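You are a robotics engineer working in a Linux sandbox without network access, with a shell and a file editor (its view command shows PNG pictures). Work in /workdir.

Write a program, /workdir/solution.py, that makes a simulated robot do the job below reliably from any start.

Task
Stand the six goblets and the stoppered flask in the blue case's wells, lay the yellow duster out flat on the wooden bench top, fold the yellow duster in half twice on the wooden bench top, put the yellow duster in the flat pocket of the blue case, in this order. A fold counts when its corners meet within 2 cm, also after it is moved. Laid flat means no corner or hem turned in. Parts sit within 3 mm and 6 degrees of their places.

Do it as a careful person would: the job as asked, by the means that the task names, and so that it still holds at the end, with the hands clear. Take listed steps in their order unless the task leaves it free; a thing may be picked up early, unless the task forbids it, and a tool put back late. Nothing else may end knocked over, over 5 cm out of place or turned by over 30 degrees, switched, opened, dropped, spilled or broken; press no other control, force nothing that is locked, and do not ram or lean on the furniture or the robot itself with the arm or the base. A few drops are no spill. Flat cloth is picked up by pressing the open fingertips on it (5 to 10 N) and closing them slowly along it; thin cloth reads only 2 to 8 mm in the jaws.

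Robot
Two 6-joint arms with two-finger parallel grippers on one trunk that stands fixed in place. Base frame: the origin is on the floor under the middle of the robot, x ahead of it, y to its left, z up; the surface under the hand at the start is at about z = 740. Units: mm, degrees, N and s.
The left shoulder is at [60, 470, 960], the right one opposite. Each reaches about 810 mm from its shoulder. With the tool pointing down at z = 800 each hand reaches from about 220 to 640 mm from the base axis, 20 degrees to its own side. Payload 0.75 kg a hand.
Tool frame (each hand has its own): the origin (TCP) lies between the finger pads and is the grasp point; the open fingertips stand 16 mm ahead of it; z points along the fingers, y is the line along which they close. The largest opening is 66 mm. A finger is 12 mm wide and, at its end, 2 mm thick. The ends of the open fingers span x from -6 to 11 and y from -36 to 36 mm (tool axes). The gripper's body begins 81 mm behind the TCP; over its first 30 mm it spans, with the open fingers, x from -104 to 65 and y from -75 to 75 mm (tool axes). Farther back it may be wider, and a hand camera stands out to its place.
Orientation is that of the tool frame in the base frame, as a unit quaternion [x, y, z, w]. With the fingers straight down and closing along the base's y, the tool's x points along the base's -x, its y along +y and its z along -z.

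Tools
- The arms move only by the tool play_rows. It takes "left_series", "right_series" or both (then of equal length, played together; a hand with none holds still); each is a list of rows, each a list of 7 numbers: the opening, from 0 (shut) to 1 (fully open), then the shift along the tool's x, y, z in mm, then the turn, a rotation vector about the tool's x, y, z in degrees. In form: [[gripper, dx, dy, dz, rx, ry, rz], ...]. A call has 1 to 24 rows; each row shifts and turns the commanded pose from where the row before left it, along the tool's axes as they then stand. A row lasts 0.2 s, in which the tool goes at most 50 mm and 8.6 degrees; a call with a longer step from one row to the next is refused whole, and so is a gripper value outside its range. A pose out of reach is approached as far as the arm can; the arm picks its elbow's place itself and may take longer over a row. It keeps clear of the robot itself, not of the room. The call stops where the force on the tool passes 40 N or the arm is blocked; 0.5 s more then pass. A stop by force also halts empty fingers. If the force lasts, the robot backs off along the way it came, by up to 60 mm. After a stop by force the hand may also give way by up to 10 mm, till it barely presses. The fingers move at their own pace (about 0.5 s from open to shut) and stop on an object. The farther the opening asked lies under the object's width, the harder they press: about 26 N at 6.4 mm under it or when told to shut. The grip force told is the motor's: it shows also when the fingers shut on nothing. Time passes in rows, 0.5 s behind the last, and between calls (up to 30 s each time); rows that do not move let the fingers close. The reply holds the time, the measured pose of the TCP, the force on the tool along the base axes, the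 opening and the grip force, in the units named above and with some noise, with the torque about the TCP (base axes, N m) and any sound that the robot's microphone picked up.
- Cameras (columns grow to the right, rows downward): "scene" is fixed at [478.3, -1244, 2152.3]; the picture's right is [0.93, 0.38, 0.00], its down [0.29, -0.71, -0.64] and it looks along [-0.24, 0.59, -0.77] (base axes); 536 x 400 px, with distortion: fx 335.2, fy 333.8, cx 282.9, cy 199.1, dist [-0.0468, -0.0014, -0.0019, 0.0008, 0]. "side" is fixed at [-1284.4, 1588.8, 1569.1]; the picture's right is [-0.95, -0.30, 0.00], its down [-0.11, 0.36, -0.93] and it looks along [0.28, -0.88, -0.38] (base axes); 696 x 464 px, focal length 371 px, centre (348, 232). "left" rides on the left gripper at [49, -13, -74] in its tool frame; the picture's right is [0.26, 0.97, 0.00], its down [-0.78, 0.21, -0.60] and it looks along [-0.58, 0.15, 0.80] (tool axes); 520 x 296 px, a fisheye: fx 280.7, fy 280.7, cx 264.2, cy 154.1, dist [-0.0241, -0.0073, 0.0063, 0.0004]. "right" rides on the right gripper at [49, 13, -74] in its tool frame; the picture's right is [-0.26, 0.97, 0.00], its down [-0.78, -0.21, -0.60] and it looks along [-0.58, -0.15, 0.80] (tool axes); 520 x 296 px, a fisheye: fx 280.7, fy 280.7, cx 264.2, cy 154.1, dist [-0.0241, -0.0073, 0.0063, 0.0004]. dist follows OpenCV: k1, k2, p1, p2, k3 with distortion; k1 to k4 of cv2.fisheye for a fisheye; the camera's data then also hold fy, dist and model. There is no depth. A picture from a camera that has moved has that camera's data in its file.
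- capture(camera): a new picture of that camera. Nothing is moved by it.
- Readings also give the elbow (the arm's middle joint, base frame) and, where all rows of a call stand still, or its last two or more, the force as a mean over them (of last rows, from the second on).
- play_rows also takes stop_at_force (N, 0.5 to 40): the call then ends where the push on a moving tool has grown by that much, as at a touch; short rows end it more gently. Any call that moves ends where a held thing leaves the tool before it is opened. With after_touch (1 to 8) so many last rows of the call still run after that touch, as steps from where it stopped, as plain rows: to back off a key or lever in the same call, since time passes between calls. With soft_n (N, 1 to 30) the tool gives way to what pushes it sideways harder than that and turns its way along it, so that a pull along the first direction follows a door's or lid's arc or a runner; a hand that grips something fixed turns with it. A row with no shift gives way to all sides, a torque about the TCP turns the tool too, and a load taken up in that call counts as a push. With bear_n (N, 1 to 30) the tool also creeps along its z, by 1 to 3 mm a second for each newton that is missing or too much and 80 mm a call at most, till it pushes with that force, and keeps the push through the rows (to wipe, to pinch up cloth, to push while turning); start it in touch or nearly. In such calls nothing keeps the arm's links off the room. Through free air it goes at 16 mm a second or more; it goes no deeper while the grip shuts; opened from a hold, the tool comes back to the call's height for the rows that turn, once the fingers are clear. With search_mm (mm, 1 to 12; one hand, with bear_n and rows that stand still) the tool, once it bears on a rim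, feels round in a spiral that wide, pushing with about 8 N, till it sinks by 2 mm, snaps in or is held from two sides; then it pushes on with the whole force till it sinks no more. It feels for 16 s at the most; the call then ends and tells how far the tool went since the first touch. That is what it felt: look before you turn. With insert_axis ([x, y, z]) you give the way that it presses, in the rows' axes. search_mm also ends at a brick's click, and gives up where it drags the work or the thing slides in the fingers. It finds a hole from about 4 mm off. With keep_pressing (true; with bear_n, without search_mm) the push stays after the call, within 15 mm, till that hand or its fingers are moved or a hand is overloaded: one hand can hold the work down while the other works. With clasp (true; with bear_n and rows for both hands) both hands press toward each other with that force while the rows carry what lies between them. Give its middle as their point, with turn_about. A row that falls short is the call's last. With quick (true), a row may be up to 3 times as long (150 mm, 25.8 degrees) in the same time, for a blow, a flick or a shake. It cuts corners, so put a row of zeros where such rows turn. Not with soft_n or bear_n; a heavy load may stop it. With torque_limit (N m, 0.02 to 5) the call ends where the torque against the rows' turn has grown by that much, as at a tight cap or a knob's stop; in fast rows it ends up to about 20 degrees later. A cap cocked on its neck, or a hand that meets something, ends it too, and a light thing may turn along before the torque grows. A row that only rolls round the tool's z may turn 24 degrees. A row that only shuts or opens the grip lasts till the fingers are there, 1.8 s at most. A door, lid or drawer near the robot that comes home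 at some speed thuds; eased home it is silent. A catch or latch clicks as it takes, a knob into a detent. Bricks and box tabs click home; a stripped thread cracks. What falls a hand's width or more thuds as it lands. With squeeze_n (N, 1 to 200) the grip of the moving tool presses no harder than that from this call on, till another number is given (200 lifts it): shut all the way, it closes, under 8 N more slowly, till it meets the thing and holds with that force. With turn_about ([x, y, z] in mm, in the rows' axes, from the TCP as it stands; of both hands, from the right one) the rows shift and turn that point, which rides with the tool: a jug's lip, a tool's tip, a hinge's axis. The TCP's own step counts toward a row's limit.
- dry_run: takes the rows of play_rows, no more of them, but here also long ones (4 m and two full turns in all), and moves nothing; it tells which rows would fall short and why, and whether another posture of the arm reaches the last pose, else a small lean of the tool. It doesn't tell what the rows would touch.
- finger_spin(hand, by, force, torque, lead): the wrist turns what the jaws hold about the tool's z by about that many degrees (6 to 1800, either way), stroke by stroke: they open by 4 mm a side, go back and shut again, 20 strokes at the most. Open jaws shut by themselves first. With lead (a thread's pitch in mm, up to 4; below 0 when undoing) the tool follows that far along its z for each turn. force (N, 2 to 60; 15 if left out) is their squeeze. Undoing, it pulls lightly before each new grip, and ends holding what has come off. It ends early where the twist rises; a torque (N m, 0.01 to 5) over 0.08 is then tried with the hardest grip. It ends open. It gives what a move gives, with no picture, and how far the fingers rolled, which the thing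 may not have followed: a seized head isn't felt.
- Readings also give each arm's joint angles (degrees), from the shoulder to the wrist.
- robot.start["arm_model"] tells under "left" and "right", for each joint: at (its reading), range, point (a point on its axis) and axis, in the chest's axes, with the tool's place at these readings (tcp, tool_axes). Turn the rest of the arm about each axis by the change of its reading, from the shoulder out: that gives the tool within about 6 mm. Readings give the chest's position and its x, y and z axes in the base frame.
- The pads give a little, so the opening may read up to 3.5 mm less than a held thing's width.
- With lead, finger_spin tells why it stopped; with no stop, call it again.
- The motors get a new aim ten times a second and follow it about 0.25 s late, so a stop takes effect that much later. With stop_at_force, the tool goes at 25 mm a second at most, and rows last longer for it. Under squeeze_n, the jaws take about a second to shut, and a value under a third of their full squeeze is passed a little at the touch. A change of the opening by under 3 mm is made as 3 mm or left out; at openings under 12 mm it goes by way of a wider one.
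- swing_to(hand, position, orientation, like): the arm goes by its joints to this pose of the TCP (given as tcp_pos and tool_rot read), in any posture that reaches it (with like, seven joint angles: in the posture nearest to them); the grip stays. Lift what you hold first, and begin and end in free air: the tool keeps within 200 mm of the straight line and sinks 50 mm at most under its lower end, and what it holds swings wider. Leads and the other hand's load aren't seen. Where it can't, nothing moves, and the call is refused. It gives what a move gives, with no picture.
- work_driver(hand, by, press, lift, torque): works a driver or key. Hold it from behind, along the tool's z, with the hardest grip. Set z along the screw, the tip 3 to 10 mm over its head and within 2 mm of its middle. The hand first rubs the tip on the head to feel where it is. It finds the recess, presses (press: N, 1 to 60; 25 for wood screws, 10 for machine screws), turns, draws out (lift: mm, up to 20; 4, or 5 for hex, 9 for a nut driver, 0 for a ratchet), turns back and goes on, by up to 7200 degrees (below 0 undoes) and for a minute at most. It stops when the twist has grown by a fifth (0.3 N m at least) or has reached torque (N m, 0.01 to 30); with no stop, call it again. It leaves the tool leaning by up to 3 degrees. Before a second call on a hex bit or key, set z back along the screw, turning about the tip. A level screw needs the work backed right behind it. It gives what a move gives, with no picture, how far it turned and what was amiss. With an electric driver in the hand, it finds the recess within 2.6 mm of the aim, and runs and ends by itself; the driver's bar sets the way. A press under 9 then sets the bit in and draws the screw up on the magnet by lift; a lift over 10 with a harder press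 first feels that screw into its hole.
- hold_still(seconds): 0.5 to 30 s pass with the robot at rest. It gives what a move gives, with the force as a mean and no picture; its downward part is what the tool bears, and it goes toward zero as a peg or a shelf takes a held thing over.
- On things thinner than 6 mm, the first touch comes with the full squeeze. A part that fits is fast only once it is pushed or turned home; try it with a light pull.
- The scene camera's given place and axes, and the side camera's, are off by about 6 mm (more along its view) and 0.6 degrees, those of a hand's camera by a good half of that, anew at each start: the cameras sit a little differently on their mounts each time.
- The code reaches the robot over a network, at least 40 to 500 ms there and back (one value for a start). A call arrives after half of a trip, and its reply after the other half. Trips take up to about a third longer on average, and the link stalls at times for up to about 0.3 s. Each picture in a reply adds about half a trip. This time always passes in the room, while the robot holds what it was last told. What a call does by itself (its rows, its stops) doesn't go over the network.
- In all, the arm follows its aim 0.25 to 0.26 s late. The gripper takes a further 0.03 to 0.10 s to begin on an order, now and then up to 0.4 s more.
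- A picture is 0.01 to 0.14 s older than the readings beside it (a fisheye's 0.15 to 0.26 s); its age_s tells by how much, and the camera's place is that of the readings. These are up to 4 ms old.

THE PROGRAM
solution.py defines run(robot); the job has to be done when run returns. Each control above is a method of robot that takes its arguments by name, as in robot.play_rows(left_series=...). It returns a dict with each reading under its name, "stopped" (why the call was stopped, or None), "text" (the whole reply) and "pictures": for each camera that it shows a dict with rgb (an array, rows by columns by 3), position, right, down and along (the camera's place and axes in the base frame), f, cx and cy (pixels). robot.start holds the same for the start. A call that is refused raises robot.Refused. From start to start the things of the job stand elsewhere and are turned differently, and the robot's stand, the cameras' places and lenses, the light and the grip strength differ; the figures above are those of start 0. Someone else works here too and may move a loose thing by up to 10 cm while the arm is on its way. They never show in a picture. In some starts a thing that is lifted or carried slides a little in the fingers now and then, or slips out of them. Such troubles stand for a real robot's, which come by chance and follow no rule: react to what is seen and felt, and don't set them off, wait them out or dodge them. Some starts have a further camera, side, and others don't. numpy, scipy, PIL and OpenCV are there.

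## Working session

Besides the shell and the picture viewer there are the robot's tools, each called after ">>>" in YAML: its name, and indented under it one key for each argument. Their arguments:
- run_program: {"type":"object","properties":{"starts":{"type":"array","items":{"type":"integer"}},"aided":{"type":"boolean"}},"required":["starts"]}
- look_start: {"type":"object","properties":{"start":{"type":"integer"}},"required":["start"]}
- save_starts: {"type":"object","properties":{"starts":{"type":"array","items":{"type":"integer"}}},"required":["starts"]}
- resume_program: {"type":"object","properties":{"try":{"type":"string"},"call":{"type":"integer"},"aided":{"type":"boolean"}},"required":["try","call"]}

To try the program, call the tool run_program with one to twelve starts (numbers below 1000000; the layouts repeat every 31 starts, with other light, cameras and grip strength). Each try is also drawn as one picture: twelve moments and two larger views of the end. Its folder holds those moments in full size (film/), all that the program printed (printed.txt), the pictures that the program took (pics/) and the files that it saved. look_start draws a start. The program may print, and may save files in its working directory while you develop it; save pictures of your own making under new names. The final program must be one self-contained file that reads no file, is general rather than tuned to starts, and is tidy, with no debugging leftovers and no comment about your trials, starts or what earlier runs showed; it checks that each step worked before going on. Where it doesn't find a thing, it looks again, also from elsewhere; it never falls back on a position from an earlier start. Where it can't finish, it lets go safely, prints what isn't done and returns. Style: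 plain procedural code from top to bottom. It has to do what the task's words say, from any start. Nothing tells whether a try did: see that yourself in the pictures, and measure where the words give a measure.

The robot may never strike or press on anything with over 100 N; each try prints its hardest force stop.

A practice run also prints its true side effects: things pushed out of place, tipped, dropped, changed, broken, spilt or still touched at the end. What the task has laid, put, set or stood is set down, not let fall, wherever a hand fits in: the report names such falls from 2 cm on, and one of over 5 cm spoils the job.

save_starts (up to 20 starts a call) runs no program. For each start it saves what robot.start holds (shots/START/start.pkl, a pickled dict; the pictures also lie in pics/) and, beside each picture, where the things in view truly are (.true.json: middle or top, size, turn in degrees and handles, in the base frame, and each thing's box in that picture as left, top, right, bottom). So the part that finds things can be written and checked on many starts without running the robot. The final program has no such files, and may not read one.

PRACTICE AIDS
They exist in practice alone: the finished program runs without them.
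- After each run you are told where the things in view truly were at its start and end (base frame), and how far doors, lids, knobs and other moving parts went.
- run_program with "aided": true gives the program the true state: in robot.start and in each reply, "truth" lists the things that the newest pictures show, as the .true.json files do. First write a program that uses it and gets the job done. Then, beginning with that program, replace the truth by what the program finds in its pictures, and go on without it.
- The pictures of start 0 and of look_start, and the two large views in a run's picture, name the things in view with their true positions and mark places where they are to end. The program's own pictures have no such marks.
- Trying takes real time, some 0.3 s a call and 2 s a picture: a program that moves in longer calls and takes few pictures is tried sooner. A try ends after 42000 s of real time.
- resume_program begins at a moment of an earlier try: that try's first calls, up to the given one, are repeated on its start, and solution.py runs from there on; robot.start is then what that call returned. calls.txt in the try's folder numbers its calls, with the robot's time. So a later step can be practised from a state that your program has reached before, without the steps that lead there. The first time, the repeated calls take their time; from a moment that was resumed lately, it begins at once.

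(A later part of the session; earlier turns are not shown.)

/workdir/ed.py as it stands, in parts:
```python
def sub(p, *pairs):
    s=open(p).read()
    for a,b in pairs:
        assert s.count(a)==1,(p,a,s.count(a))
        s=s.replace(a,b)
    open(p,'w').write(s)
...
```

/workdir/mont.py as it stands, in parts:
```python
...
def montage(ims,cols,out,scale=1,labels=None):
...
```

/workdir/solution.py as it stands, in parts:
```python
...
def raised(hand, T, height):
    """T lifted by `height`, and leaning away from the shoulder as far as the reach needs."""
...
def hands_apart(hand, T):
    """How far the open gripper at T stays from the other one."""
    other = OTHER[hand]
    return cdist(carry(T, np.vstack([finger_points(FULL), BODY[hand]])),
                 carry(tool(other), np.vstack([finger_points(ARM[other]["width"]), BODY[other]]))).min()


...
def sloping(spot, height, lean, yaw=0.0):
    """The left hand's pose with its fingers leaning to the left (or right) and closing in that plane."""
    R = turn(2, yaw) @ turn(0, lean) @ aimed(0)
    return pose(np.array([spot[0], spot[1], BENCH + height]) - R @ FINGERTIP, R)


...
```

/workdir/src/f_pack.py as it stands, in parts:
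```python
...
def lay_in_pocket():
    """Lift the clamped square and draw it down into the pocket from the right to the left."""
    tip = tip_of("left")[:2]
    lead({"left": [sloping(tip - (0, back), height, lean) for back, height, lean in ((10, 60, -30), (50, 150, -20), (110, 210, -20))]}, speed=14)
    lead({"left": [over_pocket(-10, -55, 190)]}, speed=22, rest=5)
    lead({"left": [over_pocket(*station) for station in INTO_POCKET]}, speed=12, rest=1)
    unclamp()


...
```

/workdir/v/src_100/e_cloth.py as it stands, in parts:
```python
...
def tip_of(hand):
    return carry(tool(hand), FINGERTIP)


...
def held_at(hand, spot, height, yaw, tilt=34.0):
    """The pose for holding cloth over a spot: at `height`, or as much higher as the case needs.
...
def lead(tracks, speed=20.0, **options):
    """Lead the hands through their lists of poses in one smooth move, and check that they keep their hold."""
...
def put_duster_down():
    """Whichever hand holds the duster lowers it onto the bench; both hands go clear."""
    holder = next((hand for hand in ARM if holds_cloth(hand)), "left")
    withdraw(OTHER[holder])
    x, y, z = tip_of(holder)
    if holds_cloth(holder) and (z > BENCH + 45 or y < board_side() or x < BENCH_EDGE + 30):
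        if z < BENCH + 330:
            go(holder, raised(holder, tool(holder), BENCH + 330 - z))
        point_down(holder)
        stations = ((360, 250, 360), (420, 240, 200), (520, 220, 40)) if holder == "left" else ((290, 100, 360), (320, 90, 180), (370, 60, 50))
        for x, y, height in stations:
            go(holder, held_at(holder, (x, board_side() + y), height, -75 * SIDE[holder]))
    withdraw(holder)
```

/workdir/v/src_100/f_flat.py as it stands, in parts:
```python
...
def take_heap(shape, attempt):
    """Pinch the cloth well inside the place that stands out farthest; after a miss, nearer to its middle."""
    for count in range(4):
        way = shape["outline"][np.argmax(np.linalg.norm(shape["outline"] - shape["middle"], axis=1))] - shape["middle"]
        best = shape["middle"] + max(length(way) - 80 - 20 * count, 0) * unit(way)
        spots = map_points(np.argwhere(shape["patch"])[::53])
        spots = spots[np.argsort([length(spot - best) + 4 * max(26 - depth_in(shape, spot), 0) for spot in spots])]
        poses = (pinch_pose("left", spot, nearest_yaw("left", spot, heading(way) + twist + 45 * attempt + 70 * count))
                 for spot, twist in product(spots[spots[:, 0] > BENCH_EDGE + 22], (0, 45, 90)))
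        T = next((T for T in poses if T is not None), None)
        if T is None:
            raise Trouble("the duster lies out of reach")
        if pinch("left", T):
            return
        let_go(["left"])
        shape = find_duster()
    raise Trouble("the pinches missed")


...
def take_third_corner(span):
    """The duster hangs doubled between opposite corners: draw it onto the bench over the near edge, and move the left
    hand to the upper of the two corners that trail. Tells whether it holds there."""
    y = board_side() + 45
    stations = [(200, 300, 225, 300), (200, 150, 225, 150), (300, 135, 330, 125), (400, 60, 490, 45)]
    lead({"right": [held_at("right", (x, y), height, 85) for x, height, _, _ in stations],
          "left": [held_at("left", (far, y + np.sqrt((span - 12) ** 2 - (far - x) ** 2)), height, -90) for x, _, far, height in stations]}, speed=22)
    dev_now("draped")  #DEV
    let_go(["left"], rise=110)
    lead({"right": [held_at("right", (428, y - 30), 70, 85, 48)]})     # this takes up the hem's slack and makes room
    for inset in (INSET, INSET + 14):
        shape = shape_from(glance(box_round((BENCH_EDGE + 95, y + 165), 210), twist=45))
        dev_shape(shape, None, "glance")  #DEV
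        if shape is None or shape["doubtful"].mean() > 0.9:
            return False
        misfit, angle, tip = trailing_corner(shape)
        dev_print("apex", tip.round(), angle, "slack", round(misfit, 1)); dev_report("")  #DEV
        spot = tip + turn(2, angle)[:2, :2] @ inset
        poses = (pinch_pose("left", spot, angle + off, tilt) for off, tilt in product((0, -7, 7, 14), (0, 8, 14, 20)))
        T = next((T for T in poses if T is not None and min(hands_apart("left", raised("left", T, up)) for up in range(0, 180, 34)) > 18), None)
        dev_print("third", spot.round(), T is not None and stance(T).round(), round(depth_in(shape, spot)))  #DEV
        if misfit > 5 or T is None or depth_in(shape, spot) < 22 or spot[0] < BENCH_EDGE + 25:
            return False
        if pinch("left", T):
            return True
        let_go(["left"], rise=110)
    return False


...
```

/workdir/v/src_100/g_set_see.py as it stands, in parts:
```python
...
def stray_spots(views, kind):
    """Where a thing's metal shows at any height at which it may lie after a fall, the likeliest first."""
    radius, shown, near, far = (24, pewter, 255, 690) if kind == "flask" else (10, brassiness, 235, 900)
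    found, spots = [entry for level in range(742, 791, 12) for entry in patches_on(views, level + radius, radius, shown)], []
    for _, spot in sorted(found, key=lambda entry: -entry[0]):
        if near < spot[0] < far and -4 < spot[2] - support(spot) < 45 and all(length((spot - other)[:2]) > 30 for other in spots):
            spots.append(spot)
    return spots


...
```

```bash
cd /workdir && python3 - <<'E'
from ed import sub
sub('src/g_set_see.py', ('(24, pewter, 255, 690)','(24, pewter, 255, 680)'))
sub('src/e_cloth.py', ('''        stations = ((360, 250, 360), (420, 240, 200), (520, 220, 40)) if holder == "left" else ((290, 100, 360), (320, 90, 180), (370, 60, 50))
''','''        stations = {"left": ((360, 250, 360), (420, 240, 200), (520, 220, 40)),
                    "right": ((290, 100, 360), (320, 90, 180), (370, 60, 50))}[holder]
'''))
sub('src/f_flat.py', ('''          "left": [held_at("left", (far, y + np.sqrt((span - 12) ** 2 - (far - x) ** 2)), height, -90) for x, _, far, height in stations]}, speed=22)
''','''          "left": [held_at("left", (far, y + np.sqrt((span - 12) ** 2 - (far - x) ** 2)), height, -90)
                   for x, _, far, height in stations]}, speed=22)
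'''),
('''        T = next((T for T in poses if T is not None and min(hands_apart("left", raised("left", T, up)) for up in range(0, 180, 34)) > 18), None)
''','''        T = next((T for T in poses if T is not None
                  and min(hands_apart("left", raised("left", T, up)) for up in range(0, 180, 34)) > 18), None)
'''))
sub('src/f_pack.py', ('''    tip = tip_of("left")[:2]
    lead({"left": [sloping(tip - (0, back), height, lean) for back, height, lean in ((10, 60, -30), (50, 150, -20), (110, 210, -20))]}, speed=14)
''','''    tip, stations = tip_of("left")[:2], ((10, 60, -30), (50, 150, -20), (110, 210, -20))
    lead({"left": [sloping(tip - (0, back), height, lean) for back, height, lean in stations]}, speed=14)
'''))
E
python3 final.py; cp solution.py v/final_101.py
```

```text
unused: ['gripper_body']
twice: set()
  3071  20561 150243 solution.py
0
```

>>> run_program:
  starts: [200,201,202,203,204,205,206,207,208,209,210,211]
  aided: false

```text
start 200: the program ran to its end; ended at 1144 s after 554 calls; force stops 0; side effects: none; picture: runs/101_start200/film.png
truly, at the start (base frame, mm): small goblet middle [320.0, -225.0, 782.0], turned -90.0 degrees; small goblet middle [308.0, -347.0, 782.0], turned -51.0 degrees; small goblet middle [453.0, -279.0, 782.0], turned -154.0 degrees; small goblet middle [379.0, -278.0, 782.0], turned 48.0 degrees; small goblet middle [460.0, -225.0, 782.0], turned -90.0 degrees; small goblet middle [492.0, -338.0, 782.0], turned 10.0 degrees; engraved flask middle [555.0, -225.0, 805.0], turned -90.0 degrees; yellow duster middle [581.0, 344.0, 757.0], its own corners [[504.0, 335.0, 741.0], [515.0, 412.0, 741.0], [668.0, 326.0, 741.0], [557.0, 255.0, 741.0]], 27% lying open; wooden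 bench top top [630.0, 60.0, 740.0], turned 90.0 degrees; flat pocket of the blue case top [384.0, -67.0, 756.0], turned 90.0 degrees; goblet set board middle [445.0, -160.0, 753.0], turned -90.0 degrees; blue presentation case middle [445.0, -67.0, 767.0], turned -90.0 degrees
truly, at the end (base frame, mm): small goblet middle [499.0, -96.0, 798.0], turned -78.0 degrees; small goblet middle [499.0, -144.0, 798.0], turned -75.0 degrees; small goblet middle [500.0, 0.0, 798.0], turned -95.0 degrees; small goblet middle [557.0, -144.0, 798.0], turned 47.0 degrees; small goblet middle [558.0, -1.0, 798.0], turned -126.0 degrees; small goblet middle [499.0, -48.0, 798.0], turned 46.0 degrees; engraved flask middle [557.0, -73.0, 821.0], turned -76.0 degrees; flask stopper middle [556.0, -74.0, 883.0], turned 74.0 degrees; yellow duster middle [379.0, -65.0, 763.0], its own corners [[442.0, -13.0, 764.0], [450.0, -6.0, 759.0], [451.0, -7.0, 760.0], [442.0, -7.0, 761.0]], 25% lying open; wooden bench top top [630.0, 60.0, 740.0], turned 90.0 degrees; flat pocket of the blue case top [378.0, -72.0, 756.0], turned 90.0 degrees; goblet set board middle [445.0, -160.0, 753.0], turned -90.0 degrees
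  438 s: The goblets and the stoppered flask stand in their wells.
  445 s: The duster covers 27 % of its size and is taken up.
  621 s: The duster covers 45 % of its size and is taken up.
  876 s: The duster lies flat.
 1131 s: The job is done.

start 201: the program ran to its end; ended at 1090 s after 548 calls; force stops 0; side effects: none; picture: runs/101_start201/film.png
truly, at the start (base frame, mm): small goblet middle [320.0, -225.0, 782.0], turned -90.0 degrees; small goblet middle [307.0, -334.0, 782.0], turned 110.0 degrees; small goblet middle [385.0, -349.0, 782.0], turned -12.0 degrees; small goblet middle [390.0, -290.0, 782.0], turned 108.0 degrees; small goblet middle [460.0, -225.0, 782.0], turned -90.0 degrees; small goblet middle [491.0, -297.0, 782.0], turned -100.0 degrees; engraved flask middle [570.0, -255.0, 805.0], turned -171.0 degrees; flask stopper middle [411.0, -242.0, 771.0], turned -89.0 degrees; yellow duster middle [502.0, 283.0, 756.0], its own corners [[404.0, 268.0, 741.0], [422.0, 329.0, 762.0], [608.0, 297.0, 741.0], [502.0, 189.0, 745.0]], 30% lying open; wooden bench top top [630.0, 60.0, 740.0], turned 90.0 degrees; flat pocket of the blue case top [385.0, -67.0, 756.0], turned 90.0 degrees; goblet set board middle [445.0, -160.0, 753.0], turned -90.0 degrees; blue presentation case middle [445.0, -67.0, 767.0], turned -90.0 degrees
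truly, at the end (base frame, mm): small goblet middle [504.0, -92.0, 798.0], turned -66.0 degrees; small goblet middle [504.0, -140.0, 798.0], turned 159.0 degrees; small goblet middle [562.0, -140.0, 798.0], turned 0.0 degrees; small goblet middle [504.0, -44.0, 798.0], turned 97.0 degrees; small goblet middle [562.0, 4.0, 798.0], turned -138.0 degrees; small goblet middle [504.0, 4.0, 798.0], turned -111.0 degrees; engraved flask middle [561.0, -68.0, 821.0], turned 166.0 degrees; flask stopper middle [561.0, -69.0, 883.0], turned -137.0 degrees; yellow duster middle [384.0, -61.0, 760.0], its own corners [[453.0, -5.0, 761.0], [454.0, -2.0, 759.0], [456.0, 1.0, 758.0], [451.0, -2.0, 757.0]], 26% lying open; wooden bench top top [630.0, 60.0, 740.0], turned 90.0 degrees; flat pocket of the blue case top [383.0, -69.0, 756.0], turned 90.0 degrees; goblet set board middle [445.0, -160.0, 753.0], turned -90.0 degrees
  372 s: The goblets and the stoppered flask stand in their wells.
  381 s: The duster covers 29 % of its size and is taken up.
  809 s: The duster lies flat.
 1077 s: The job is done.

start 202: the program ran to its end; ended at 2443 s after 1055 calls; force stops 0; side effects: none; picture: runs/101_start202/film.png
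truly, at the start (base frame, mm): small goblet middle [444.0, -322.0, 782.0], turned 34.0 degrees; small goblet middle [391.0, -229.0, 782.0], turned -171.0 degrees; small goblet middle [375.0, -328.0, 782.0], turned 80.0 degrees; small goblet middle [320.0, -256.0, 782.0], turned -79.0 degrees; small goblet middle [518.0, -271.0, 782.0], turned 134.0 degrees; small goblet middle [511.0, -342.0, 782.0], turned -73.0 degrees; engraved flask middle [589.0, -266.0, 805.0], turned 70.0 degrees; flask stopper middle [574.0, -347.0, 771.0], turned -56.0 degrees; yellow duster middle [492.0, 280.0, 758.0], its own corners [[404.0, 207.0, 741.0], [416.0, 283.0, 751.0], [588.0, 340.0, 741.0], [541.0, 210.0, 741.0]], 26% lying open; wooden bench top top [630.0, 60.0, 740.0], turned 90.0 degrees; flat pocket of the blue case top [385.0, -67.0, 756.0], turned 90.0 degrees; blue presentation case middle [445.0, -67.0, 767.0], turned -90.0 degrees; goblet set board middle [445.0, -160.0, 753.0], turned -90.0 degrees
truly, at the end (base frame, mm): small goblet middle [556.0, -145.0, 798.0], turned 45.0 degrees; small goblet middle [500.0, 0.0, 798.0], turned -111.0 degrees; small goblet middle [500.0, -96.0, 798.0], turned 116.0 degrees; small goblet middle [500.0, -144.0, 798.0], turned -2.0 degrees; small goblet middle [558.0, 0.0, 798.0], turned -131.0 degrees; small goblet middle [499.0, -48.0, 798.0], turned -25.0 degrees; engraved flask middle [557.0, -73.0, 821.0], turned 81.0 degrees; flask stopper middle [557.0, -73.0, 882.0], turned 27.0 degrees; yellow duster middle [375.0, -63.0, 761.0], its own corners [[446.0, -21.0, 766.0], [448.0, -7.0, 758.0], [449.0, -8.0, 759.0], [451.0, -17.0, 765.0]], 25% lying open; wooden bench top top [630.0, 60.0, 740.0], turned 90.0 degrees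; flat pocket of the blue case top [379.0, -72.0, 756.0], turned 90.0 degrees; goblet set board middle [445.0, -160.0, 753.0], turned -90.0 degrees
  427 s: The goblets and the stoppered flask stand in their wells.
  435 s: The duster covers 27 % of its size and is taken up.
 1297 s: The duster lies flat.
 1338 s: The duster is begun again: a pinch missed.
 1579 s: The duster lies flat.
 1811 s: The duster is begun again: the corners do not meet after the second fold.
 1826 s: The duster covers 25 % of its size and is taken up.
 2138 s: The duster lies flat.
 2429 s: The job is done.

start 203: the program ran to its end; ended at 971 s after 450 calls; force stops 0; side effects: none; picture: runs/101_start203/film.png
truly, at the start (base frame, mm): small goblet middle [320.0, -225.0, 782.0], turned -90.0 degrees; small goblet middle [311.0, -358.0, 782.0], turned 180.0 degrees; small goblet middle [404.0, -243.0, 782.0], turned 144.0 degrees; small goblet middle [371.0, -340.0, 782.0], turned -104.0 degrees; small goblet middle [487.0, -251.0, 782.0], turned 25.0 degrees; small goblet middle [484.0, -310.0, 782.0], turned -179.0 degrees; engraved flask middle [554.0, -250.0, 805.0], turned 174.0 degrees; flask stopper middle [531.0, -328.0, 771.0], turned 126.0 degrees; yellow duster middle [562.0, 282.0, 757.0], its own corners [[493.0, 233.0, 741.0], [484.0, 312.0, 741.0], [657.0, 304.0, 741.0], [585.0, 189.0, 741.0]], 29% lying open; wooden bench top top [630.0, 60.0, 740.0], turned 90.0 degrees; flat pocket of the blue case top [385.0, -67.0, 756.0], turned 90.0 degrees; goblet set board middle [445.0, -160.0, 753.0], turned -90.0 degrees; blue presentation case middle [445.0, -67.0, 767.0], turned -90.0 degrees
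truly, at the end (base frame, mm): small goblet middle [560.0, -142.0, 798.0], turned -102.0 degrees; small goblet middle [503.0, -142.0, 798.0], turned 157.0 degrees; small goblet middle [504.0, -46.0, 798.0], turned 168.0 degrees; small goblet middle [504.0, -94.0, 798.0], turned -56.0 degrees; small goblet middle [504.0, 2.0, 798.0], turned 73.0 degrees; small goblet middle [562.0, 2.0, 798.0], turned 96.0 degrees; engraved flask middle [561.0, -71.0, 821.0], turned 148.0 degrees; flask stopper middle [560.0, -71.0, 882.0], turned 115.0 degrees; yellow duster middle [390.0, -71.0, 765.0], its own corners [[448.0, -9.0, 758.0], [446.0, -9.0, 759.0], [448.0, -4.0, 759.0], [437.0, -7.0, 763.0]], 20% lying open; wooden bench top top [630.0, 60.0, 740.0], turned 90.0 degrees; flat pocket of the blue case top [382.0, -69.0, 756.0], turned 90.0 degrees; goblet set board middle [445.0, -160.0, 753.0], turned -90.0 degrees
truly, parts that move: brown carton front bottom flap turns from 90 (shut) to 0 (open) degrees: 0 at the start, 0 to 0 on the way, 0 at the end; brown carton left bottom flap turns from 90 (shut) to 0 (open) degrees: 0 at the start, 0 to 0 on the way, 0 at the end; brown carton left wall turns from 90 (shut) to 0 (open) degrees: 2 at the start, 2 to 2 on the way, 2 at the end
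  432 s: The goblets and the stoppered flask stand in their wells.
  439 s: The duster covers 28 % of its size and is taken up.
  686 s: The duster lies flat.
  956 s: The job is done.

start 204: the program ran to its end; ended at 1210 s after 547 calls; force stops 0; side effects: none; picture: runs/101_start204/film.png
truly, at the start (base frame, mm): small goblet middle [298.0, -248.0, 782.0], turned 56.0 degrees; small goblet middle [307.0, -323.0, 782.0], turned -78.0 degrees; small goblet middle [387.0, -240.0, 782.0], turned -15.0 degrees; small goblet middle [444.0, -321.0, 782.0], turned 135.0 degrees; small goblet middle [489.0, -226.0, 782.0], turned -157.0 degrees; small goblet middle [505.0, -344.0, 782.0], turned 81.0 degrees; engraved flask middle [555.0, -225.0, 805.0], turned -90.0 degrees; flask stopper middle [393.0, -291.0, 771.0], turned 175.0 degrees; yellow duster middle [559.0, 330.0, 756.0], its own corners [[503.0, 268.0, 741.0], [489.0, 330.0, 764.0], [647.0, 434.0, 744.0], [627.0, 276.0, 741.0]], 27% lying open; wooden bench top top [630.0, 60.0, 740.0], turned 90.0 degrees; flat pocket of the blue case top [385.0, -67.0, 756.0], turned 90.0 degrees; goblet set board middle [445.0, -160.0, 753.0], turned -90.0 degrees; blue presentation case middle [445.0, -67.0, 767.0], turned -90.0 degrees; goblet set leaflet middle [768.0, -171.0, 873.0], turned -95.0 degrees
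truly, at the end (base frame, mm): small goblet middle [507.0, -90.0, 798.0], turned 80.0 degrees; small goblet middle [508.0, -138.0, 798.0], turned 157.0 degrees; small goblet middle [508.0, 6.0, 798.0], turned -52.0 degrees; small goblet middle [565.0, -138.0, 798.0], turned 141.0 degrees; small goblet middle [566.0, 6.0, 798.0], turned -97.0 degrees; small goblet middle [508.0, -42.0, 798.0], turned 129.0 degrees; engraved flask middle [566.0, -66.0, 821.0], turned -74.0 degrees; flask stopper middle [565.0, -66.0, 883.0], turned 92.0 degrees; yellow duster middle [384.0, -57.0, 763.0], its own corners [[465.0, -10.0, 758.0], [458.0, -10.0, 758.0], [457.0, -22.0, 764.0], [457.0, -16.0, 765.0]], 24% lying open; wooden bench top top [630.0, 60.0, 740.0], turned 90.0 degrees; flat pocket of the blue case top [387.0, -66.0, 756.0], turned 90.0 degrees; goblet set board middle [445.0, -160.0, 753.0], turned -90.0 degrees
  581 s: The goblets and the stoppered flask stand in their wells.
  588 s: The duster covers 27 % of its size and is taken up.
  877 s: The duster lies flat.
 1196 s: The job is done.

start 205: the program ran to its end; ended at 1266 s after 601 calls; force stops 0; side effects: none; picture: runs/101_start205/film.png
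truly, at the start (base frame, mm): small goblet middle [320.0, -275.0, 782.0], turned -90.0 degrees; small goblet middle [320.0, -360.0, 782.0], turned -90.0 degrees; small goblet middle [384.0, -306.0, 782.0], turned -37.0 degrees; small goblet middle [390.0, -360.0, 782.0], turned -90.0 degrees; small goblet middle [460.0, -275.0, 782.0], turned -90.0 degrees; small goblet middle [484.0, -383.0, 782.0], turned -72.0 degrees; engraved flask middle [555.0, -275.0, 805.0], turned -90.0 degrees; flask stopper middle [562.0, -405.0, 771.0], turned 35.0 degrees; yellow duster middle [553.0, 290.0, 758.0], its own corners [[478.0, 210.0, 741.0], [478.0, 306.0, 748.0], [636.0, 355.0, 741.0], [568.0, 200.0, 741.0]], 28% lying open; wooden bench top top [630.0, 10.0, 740.0], turned 90.0 degrees; flat pocket of the blue case top [384.0, -117.0, 756.0], turned 90.0 degrees; goblet set board middle [445.0, -210.0, 753.0], turned -90.0 degrees; blue presentation case middle [445.0, -117.0, 767.0], turned -90.0 degrees
truly, at the end (base frame, mm): small goblet middle [503.0, -144.0, 798.0], turned -54.0 degrees; small goblet middle [561.0, -193.0, 798.0], turned -78.0 degrees; small goblet middle [503.0, -192.0, 798.0], turned 74.0 degrees; small goblet middle [503.0, -96.0, 798.0], turned -42.0 degrees; small goblet middle [561.0, -48.0, 798.0], turned -114.0 degrees; small goblet middle [503.0, -49.0, 798.0], turned -36.0 degrees; engraved flask middle [560.0, -121.0, 821.0], turned -77.0 degrees; flask stopper middle [560.0, -121.0, 883.0], turned 6.0 degrees; yellow duster middle [383.0, -110.0, 760.0], its own corners [[454.0, -53.0, 758.0], [453.0, -52.0, 758.0], [455.0, -52.0, 759.0], [449.0, -53.0, 761.0]], 26% lying open; wooden bench top top [630.0, 10.0, 740.0],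 turned 90.0 degrees; flat pocket of the blue case top [382.0, -120.0, 756.0], turned 90.0 degrees; goblet set board middle [445.0, -210.0, 753.0], turned -90.0 degrees; blue presentation case middle [442.0, -120.0, 767.0], turned -90.0 degrees
  475 s: The goblets and the stoppered flask stand in their wells.
  486 s: The duster covers 28 % of its size and is taken up.
  722 s: The duster lies flat.
  783 s: The duster is begun again: its halves came out unequal.
  841 s: The duster lies flat.
  898 s: The duster is begun again: its halves came out unequal.
  951 s: The duster lies flat.
 1252 s: The job is done.

start 206: the program ran to its end; ended at 572 s after 320 calls; force stops 0; side effects: none; picture: runs/101_start206/film.png
truly, at the start (base frame, mm): small goblet middle [324.0, -252.0, 782.0], turned 72.0 degrees; small goblet middle [294.0, -340.0, 782.0], turned 106.0 degrees; small goblet middle [414.0, -278.0, 782.0], turned -66.0 degrees; small goblet middle [513.0, -285.0, 782.0], turned -3.0 degrees; small goblet middle [460.0, -225.0, 782.0], turned -90.0 degrees; small goblet middle [387.0, -400.0, 756.0], turned 1.0 degrees; engraved flask middle [555.0, -225.0, 805.0], turned -90.0 degrees; flask stopper middle [506.0, -353.0, 771.0], turned -101.0 degrees; yellow duster middle [505.0, 269.0, 759.0], its own corners [[437.0, 207.0, 741.0], [421.0, 284.0, 757.0], [589.0, 306.0, 742.0], [516.0, 193.0, 741.0]], 24% lying open; wooden bench top top [630.0, 60.0, 740.0], turned 90.0 degrees; flat pocket of the blue case top [384.0, -67.0, 756.0], turned 90.0 degrees; goblet set board middle [445.0, -160.0, 753.0], turned -90.0 degrees; blue presentation case middle [445.0, -67.0, 767.0], turned -90.0 degrees; goblet set leaflet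 middle [783.0, -167.0, 873.0], turned -86.0 degrees
truly, at the end (base frame, mm): small goblet middle [502.0, -94.0, 798.0], turned 108.0 degrees; small goblet middle [559.0, -141.0, 798.0], turned 47.0 degrees; small goblet middle [502.0, -46.0, 798.0], turned -42.0 degrees; small goblet middle [501.0, 2.0, 798.0], turned 20.0 degrees; small goblet middle [560.0, 2.0, 798.0], turned -122.0 degrees; small goblet middle [501.0, -142.0, 798.0], turned 138.0 degrees; engraved flask middle [559.0, -70.0, 821.0], turned -75.0 degrees; flask stopper middle [564.0, -65.0, 888.0], turned -49.0 degrees; yellow duster middle [505.0, 269.0, 759.0], its own corners [[437.0, 207.0, 741.0], [421.0, 284.0, 757.0], [589.0, 306.0, 742.0], [516.0, 193.0, 741.0]], 24% lying open; wooden bench top top [630.0, 60.0, 740.0], turned 90.0 degrees; flat pocket of the blue case top [381.0, -70.0, 756.0], turned 90.0 degrees; goblet set board middle [445.0, -160.0, 753.0], turned -90.0 degrees
  563 s: Stopped, because the stopper is jammed in the flask. Not done: the goblets and the stoppered flask are not all in their wells; the duster is not folded and in the pocket.

start 207: the program ran to its end; ended at 1430 s after 623 calls; force stops 0; side effects: none; picture: runs/101_start207/film.png
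truly, at the start (base frame, mm): small goblet middle [302.0, -167.0, 782.0], turned 94.0 degrees; small goblet middle [319.0, -225.0, 782.0], turned -11.0 degrees; small goblet middle [388.0, -154.0, 782.0], turned 66.0 degrees; small goblet middle [390.0, -260.0, 782.0], turned -90.0 degrees; small goblet middle [583.0, -307.0, 782.0], turned -63.0 degrees; small goblet middle [497.0, -281.0, 782.0], turned 28.0 degrees; engraved flask middle [555.0, -175.0, 805.0], turned -90.0 degrees; flask stopper middle [588.0, -232.0, 771.0], turned 105.0 degrees; yellow duster middle [498.0, 394.0, 755.0], its own corners [[391.0, 423.0, 741.0], [434.0, 452.0, 762.0], [612.0, 403.0, 741.0], [464.0, 329.0, 744.0]], 29% lying open; wooden bench top top [630.0, 110.0, 740.0], turned 90.0 degrees; flat pocket of the blue case top [384.0, -17.0, 756.0], turned 90.0 degrees; blue presentation case middle [445.0, -17.0, 767.0], turned -90.0 degrees
truly, at the end (base frame, mm): small goblet middle [561.0, -90.0, 798.0], turned 29.0 degrees; small goblet middle [504.0, -42.0, 798.0], turned -47.0 degrees; small goblet middle [561.0, 54.0, 798.0], turned -65.0 degrees; small goblet middle [504.0, -90.0, 798.0], turned 68.0 degrees; small goblet middle [504.0, 54.0, 798.0], turned -75.0 degrees; small goblet middle [504.0, 5.0, 798.0], turned 16.0 degrees; engraved flask middle [560.0, -19.0, 821.0], turned -79.0 degrees; flask stopper middle [560.0, -19.0, 883.0], turned 93.0 degrees; yellow duster middle [385.0, -11.0, 760.0], its own corners [[454.0, 53.0, 761.0], [452.0, 47.0, 762.0], [450.0, 49.0, 763.0], [451.0, 51.0, 758.0]], 26% lying open; wooden bench top top [630.0, 110.0, 740.0], turned 90.0 degrees; flat pocket of the blue case top [383.0, -18.0, 756.0], turned 90.0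 degrees; goblet set board middle [445.0, -110.0, 753.0], turned -90.0 degrees
  676 s: The goblets and the stoppered flask stand in their wells.
  686 s: The duster covers 27 % of its size and is taken up.
 1070 s: The duster lies flat.
 1416 s: The job is done.

start 208: the program ran to its end; ended at 1363 s after 590 calls; force stops 0; side effects: none; picture: runs/101_start208/film.png
truly, at the start (base frame, mm): small goblet middle [320.0, -275.0, 782.0], turned -90.0 degrees; small goblet middle [355.0, -349.0, 782.0], turned -94.0 degrees; small goblet middle [428.0, -297.0, 782.0], turned 174.0 degrees; small goblet middle [543.0, -328.0, 782.0], turned -130.0 degrees; small goblet middle [584.0, -267.0, 782.0], turned -166.0 degrees; small goblet middle [465.0, -380.0, 782.0], turned -97.0 degrees; engraved flask middle [525.0, -264.0, 805.0], turned -180.0 degrees; flask stopper middle [524.0, -396.0, 771.0], turned -174.0 degrees; yellow duster middle [566.0, 229.0, 757.0], its own corners [[506.0, 160.0, 741.0], [489.0, 231.0, 760.0], [641.0, 290.0, 741.0], [592.0, 130.0, 747.0]], 31% lying open; wooden bench top top [630.0, 10.0, 740.0], turned 90.0 degrees; flat pocket of the blue case top [385.0, -117.0, 756.0], turned 90.0 degrees; goblet set board middle [445.0, -210.0, 753.0], turned -90.0 degrees; blue presentation case middle [445.0, -117.0, 767.0], turned -90.0 degrees
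truly, at the end (base frame, mm): small goblet middle [501.0, -146.0, 798.0], turned -53.0 degrees; small goblet middle [501.0, -194.0, 798.0], turned -34.0 degrees; small goblet middle [501.0, -50.0, 798.0], turned -174.0 degrees; small goblet middle [558.0, -49.0, 798.0], turned -154.0 degrees; small goblet middle [559.0, -193.0, 798.0], turned -166.0 degrees; small goblet middle [501.0, -97.0, 798.0], turned -49.0 degrees; engraved flask middle [558.0, -121.0, 821.0], turned -167.0 degrees; flask stopper middle [558.0, -121.0, 882.0], turned -151.0 degrees; yellow duster middle [386.0, -118.0, 764.0], its own corners [[452.0, -58.0, 782.0], [452.0, -61.0, 762.0], [439.0, -59.0, 757.0], [444.0, -63.0, 789.0]], 24% lying open; wooden bench top top [630.0, 10.0, 740.0], turned 90.0 degrees; flat pocket of the blue case top [380.0, -122.0, 756.0], turned 90.0 degrees; goblet set board middle [445.0, -210.0, 753.0], turned -90.0 degrees; blue presentation case middle [440.0, -122.0, 767.0], turned -90.0 degrees
  436 s: The goblets and the stoppered flask stand in their wells.
  447 s: The duster covers 29 % of its size and is taken up.
 1008 s: The duster lies flat.
 1348 s: The job is done.

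start 209: the program ran to its end; ended at 2238 s after 1169 calls; force stops 0; side effects: none; picture: runs/101_start209/film.png
truly, at the start (base frame, mm): small goblet middle [308.0, -163.0, 782.0], turned -138.0 degrees; small goblet middle [304.0, -231.0, 782.0], turned -11.0 degrees; small goblet middle [390.0, -175.0, 782.0], turned -90.0 degrees; small goblet middle [402.0, -263.0, 782.0], turned -86.0 degrees; small goblet middle [514.0, -301.0, 782.0], turned 150.0 degrees; small goblet middle [479.0, -202.0, 782.0], turned 12.0 degrees; engraved flask middle [555.0, -175.0, 805.0], turned -90.0 degrees; flask stopper middle [490.0, -248.0, 771.0], turned -112.0 degrees; yellow duster middle [575.0, 370.0, 756.0], its own corners [[528.0, 309.0, 741.0], [482.0, 365.0, 745.0], [655.0, 431.0, 741.0], [628.0, 291.0, 741.0]], 27% lying open; wooden bench top top [630.0, 110.0, 740.0], turned 90.0 degrees; flat pocket of the blue case top [384.0, -17.0, 756.0], turned 90.0 degrees; blue presentation case middle [445.0, -17.0, 767.0], turned -90.0 degrees; goblet set board middle [445.0, -110.0, 753.0], turned -90.0 degrees
truly, at the end (base frame, mm): small goblet middle [559.0, -93.0, 798.0], turned 162.0 degrees; small goblet middle [501.0, -44.0, 798.0], turned -48.0 degrees; small goblet middle [501.0, -93.0, 798.0], turned -90.0 degrees; small goblet middle [502.0, 3.0, 798.0], turned -110.0 degrees; small goblet middle [503.0, 51.0, 798.0], turned 125.0 degrees; small goblet middle [561.0, 51.0, 798.0], turned 132.0 degrees; engraved flask middle [559.0, -22.0, 821.0], turned -81.0 degrees; yellow duster middle [378.0, -13.0, 761.0], its own corners [[453.0, 30.0, 765.0], [452.0, 49.0, 758.0], [443.0, 53.0, 759.0], [438.0, 42.0,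 759.0]], 26% lying open; wooden bench top top [630.0, 110.0, 740.0], turned 90.0 degrees; flat pocket of the blue case top [381.0, -20.0, 756.0], turned 89.0 degrees; goblet set board middle [445.0, -110.0, 753.0], turned -90.0 degrees
truly, parts that move: brown carton front bottom flap turns from 90 (shut) to 0 (open) degrees: 0 at the start, 0 to 0 on the way, 0 at the end; brown carton left bottom flap turns from 90 (shut) to 0 (open) degrees: 0 at the start, 0 to 0 on the way, 0 at the end
  400 s: The goblets and the stoppered flask stand in their wells.
  409 s: The duster covers 27 % of its size and is taken up.
  766 s: The duster lies flat.
  951 s: The duster is begun again: the corners do not meet after the second fold.
  964 s: The duster covers 28 % of its size and is taken up.
 1192 s: The duster lies flat.
 1268 s: The duster is begun again: its halves came out unequal.
 1280 s: The duster lies flat.
 1377 s: The duster is begun again: its halves came out unequal.
 1404 s: The duster lies flat.
 1503 s: The duster is begun again: the corners do not meet after the first fold.
 1515 s: The duster covers 51 % of its size and is taken up.
 1829 s: The duster lies flat.
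 1901 s: The duster is begun again: its halves came out unequal.
 1913 s: The duster lies flat.
 1984 s: The duster is begun again: its halves came out unequal.
 1996 s: The duster lies flat.
 2231 s: The job is done.

start 210: the program ran to its end; ended at 1041 s after 520 calls; force stops 0; side effects: none; picture: runs/101_start210/film.png
truly, at the start (base frame, mm): small goblet middle [335.0, -293.0, 782.0], turned 47.0 degrees; small goblet middle [516.0, -243.0, 782.0], turned 160.0 degrees; small goblet middle [390.0, -175.0, 782.0], turned -90.0 degrees; small goblet middle [390.0, -260.0, 782.0], turned -90.0 degrees; small goblet middle [470.0, -154.0, 782.0], turned -14.0 degrees; small goblet middle [576.0, -353.0, 756.0], turned -1.0 degrees; engraved flask middle [544.0, -170.0, 805.0], turned 56.0 degrees; flask stopper middle [461.0, -287.0, 771.0], turned 161.0 degrees; yellow duster middle [486.0, 386.0, 758.0], its own corners [[388.0, 339.0, 746.0], [429.0, 398.0, 771.0], [577.0, 476.0, 741.0], [550.0, 327.0, 746.0]], 25% lying open; wooden bench top top [630.0, 110.0, 740.0], turned 90.0 degrees; flat pocket of the blue case top [385.0, -17.0, 756.0], turned 90.0 degrees; goblet set board middle [445.0, -110.0, 753.0], turned -90.0 degrees; blue presentation case middle [445.0, -17.0, 767.0], turned -90.0 degrees
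truly, at the end (base frame, mm): small goblet middle [502.0, -90.0, 798.0], turned 120.0 degrees; small goblet middle [503.0, 5.0, 798.0], turned -161.0 degrees; small goblet middle [560.0, -91.0, 798.0], turned -90.0 degrees; small goblet middle [502.0, -42.0, 798.0], turned -54.0 degrees; small goblet middle [503.0, 53.0, 798.0], turned 94.0 degrees; small goblet middle [561.0, 54.0, 798.0], turned 124.0 degrees; engraved flask middle [560.0, -19.0, 821.0], turned 71.0 degrees; flask stopper middle [560.0, -19.0, 882.0], turned -89.0 degrees; yellow duster middle [392.0, -11.0, 765.0], its own corners [[457.0, 49.0, 758.0], [449.0, 48.0, 758.0], [458.0, 46.0, 768.0], [452.0, 44.0, 772.0]], 21% lying open; wooden bench top top [630.0, 110.0, 740.0], turned 90.0 degrees; flat pocket of the blue case top [382.0, -17.0, 756.0], turned 90.0 degrees; goblet set board middle [445.0, -110.0, 753.0], turned -90.0 degrees
truly, parts that move: brown carton left bottom flap turns from 90 (shut) to 0 (open) degrees: 0 at the start, 0 to 0 on the way, 0 at the end
  385 s: The goblets and the stoppered flask stand in their wells.
  392 s: The duster covers 24 % of its size and is taken up.
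  765 s: The duster lies flat.
 1028 s: The job is done.

start 211: the program ran to its end; ended at 1515 s after 659 calls; force stops 0; side effects: none; picture: runs/101_start211/film.png
truly, at the start (base frame, mm): small goblet middle [320.0, -225.0, 782.0], turned -90.0 degrees; small goblet middle [320.0, -310.0, 782.0], turned -90.0 degrees; small goblet middle [430.0, -221.0, 782.0], turned -3.0 degrees; small goblet middle [380.0, -281.0, 782.0], turned -38.0 degrees; small goblet middle [483.0, -236.0, 782.0], turned 95.0 degrees; small goblet middle [529.0, -311.0, 782.0], turned 175.0 degrees; engraved flask middle [555.0, -225.0, 805.0], turned -90.0 degrees; flask stopper middle [379.0, -346.0, 771.0], turned 131.0 degrees; yellow duster middle [594.0, 249.0, 756.0], its own corners [[493.0, 237.0, 741.0], [541.0, 292.0, 756.0], [694.0, 274.0, 741.0], [602.0, 157.0, 741.0]], 27% lying open; wooden bench top top [630.0, 60.0, 740.0], turned 90.0 degrees; flat pocket of the blue case top [384.0, -67.0, 756.0], turned 90.0 degrees; goblet set board middle [445.0, -160.0, 753.0], turned -90.0 degrees; blue presentation case middle [445.0, -67.0, 767.0], turned -90.0 degrees; goblet set leaflet middle [769.0, -152.0, 873.0], turned -86.0 degrees
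truly, at the end (base frame, mm): small goblet middle [504.0, -93.0, 798.0], turned -22.0 degrees; small goblet middle [503.0, -140.0, 798.0], turned -42.0 degrees; small goblet middle [504.0, -44.0, 798.0], turned 21.0 degrees; small goblet middle [561.0, -140.0, 798.0], turned -38.0 degrees; small goblet middle [562.0, 3.0, 798.0], turned 167.0 degrees; small goblet middle [504.0, 4.0, 798.0], turned -138.0 degrees; engraved flask middle [561.0, -68.0, 821.0], turned -76.0 degrees; flask stopper middle [560.0, -69.0, 883.0], turned 59.0 degrees; yellow duster middle [378.0, -59.0, 762.0], its own corners [[452.0, -21.0, 764.0], [451.0, -7.0, 762.0], [454.0, -1.0, 759.0], [451.0, -9.0, 758.0]], 25% lying open; wooden bench top top [630.0, 60.0, 740.0], turned 90.0 degrees; flat pocket of the blue case top [383.0, -68.0, 756.0], turned 90.0 degrees; goblet set board middle [445.0, -160.0, 753.0], turned -90.0 degrees
  528 s: The goblets and the stoppered flask stand in their wells.
  536 s: The duster covers 25 % of its size and is taken up.
 1141 s: The duster lies flat.
 1501 s: The job is done.
```

```bash
cd /workdir; for s in 206 208 209 211; do ls runs/101_start$s | tr '\n' ' '; ls runs/101_start$s/pics | tail -4 | tr '\n' ' '; ls runs/101_start$s/film | tr '\n' ' '; echo; done; cat mont.py
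```

```text
calls.txt film film.png pics printed.txt solution.py 356_right.json 356_right.png 359_right.json 359_right.png 00_0s.png 01_22s.png 02_47s.png 03_78s.png 04_106s.png 05_134s.png 06_194s.png 07_241s.png 08_302s.png 09_376s.png 10_468s.png 11_572s.png 
calls.txt film film.png pics printed.txt solution.py 628_left.json 628_left.png 643_left.json 643_left.png 00_0s.png 01_38s.png 02_85s.png 03_164s.png 04_234s.png 05_330s.png 06_454s.png 07_631s.png 08_830s.png 09_1033s.png 10_1208s.png 11_1363s.png 
calls.txt film film.png pics printed.txt solution.py 985_left.json 985_left.png 992_left.json 992_left.png 00_0s.png 01_51s.png 02_106s.png 03_210s.png 04_334s.png 05_530s.png 06_813s.png 07_1004s.png 08_1246s.png 09_1536s.png 10_1899s.png 11_2238s.png 
calls.txt film film.png pics printed.txt solution.py 701_left.json 701_left.png 715_left.json 715_left.png 00_0s.png 01_54s.png 02_94s.png 03_169s.png 04_243s.png 05_381s.png 06_522s.png 07_755s.png 08_888s.png 09_1101s.png 10_1287s.png 11_1515s.png 
import cv2,sys,numpy as np
def montage(ims,cols,out,scale=1,labels=None):
    ims=[cv2.imread(i) if isinstance(i,str) else i for i in ims]
    ims=[cv2.resize(i,None,fx=scale,fy=scale,interpolation=cv2.INTER_CUBIC if scale>1 else cv2.INTER_AREA) if scale!=1 else i.copy() for i in ims]
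    h=max(i.shape[0] for i in ims); w=max(i.shape[1] for i in ims)
    rows=(len(ims)+cols-1)//cols
    M=np.zeros((rows*h,cols*w,3),np.uint8)
    for k,i in enumerate(ims):
        if labels: cv2.putText(i,str(labels[k]),(3,14),0,0.5,(0,0,0),3);cv2.putText(i,str(labels[k]),(3,14),0,0.5,(255,255,255),1)
        M[(k//cols)*h:(k//cols)*h+i.shape[0],(k%cols)*w:(k%cols)*w+i.shape[1]]=i
    cv2.imwrite(out,M)
if __name__=='__main__':
    import os
    out,cols,scale=sys.argv[1],int(sys.argv[2]),float(sys.argv[3])
    montage(sys.argv[4:],cols,out,scale,[os.path.basename(f)[:-4] for f in sys.argv[4:]])
```

View /workdir/runs/101_start209/film.png

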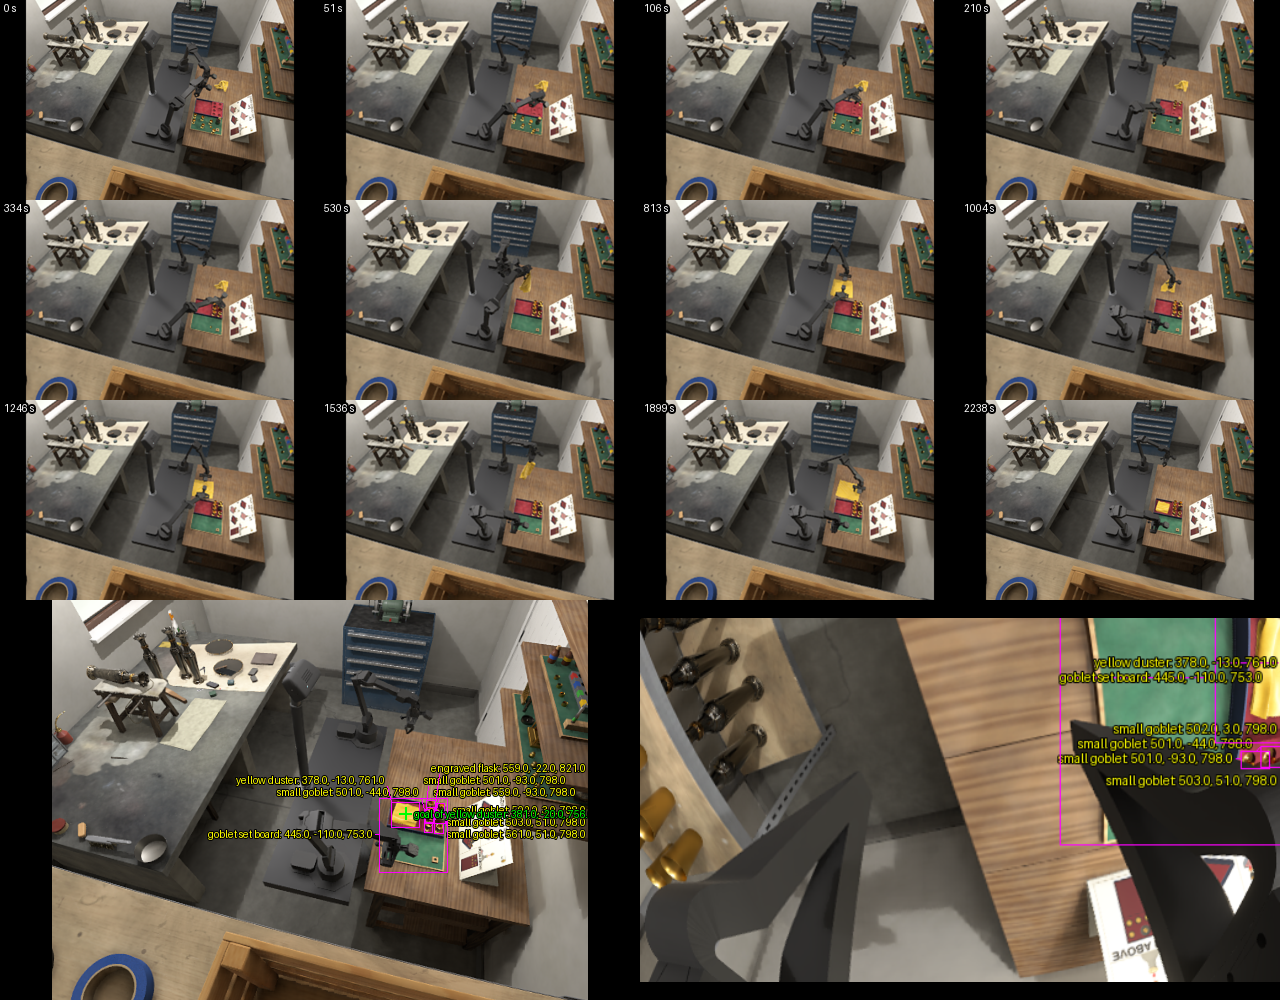

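```bash
cd /workdir && cat > v/last.py <<'E'
import sys,glob,os,cv2,json,numpy as np
sys.path.insert(0,'/workdir')
from mont import montage
run=sys.argv[1]; back=int(sys.argv[2]); starts=sys.argv[3:]
ims=[];lab=[]
for s in starts:
    fs=sorted(glob.glob(f'runs/{run}_start{s}/pics/*_left.png'),key=lambda f:int(os.path.basename(f).split('_')[0]))
    ims.append(cv2.imread(fs[-back])); lab.append(s+' '+os.path.basename(fs[-back]))
montage(ims,3,'v/o.png',1,lab)
E
python3 v/last.py 101 1 200 201 202 203 204 205 207 208 209 210 211; cat runs/101_start208/pics/643_left.json; ls runs/101_start208/pics | wc -l
```

```text
{"position": [393.1, -52.0, 1134.3], "right": [-0.0984, -0.9824, 0.159], "down": [-0.9896, 0.0797, -0.1195], "along": [0.1047, -0.1691, -0.9801], "f": 280.7, "cx": 264.2, "cy": 154.1, "fy": 280.7, "dist": [-0.0241, -0.0073, 0.0063, 0.0004], "model": "fisheye", "age_s": 0.188}288
```

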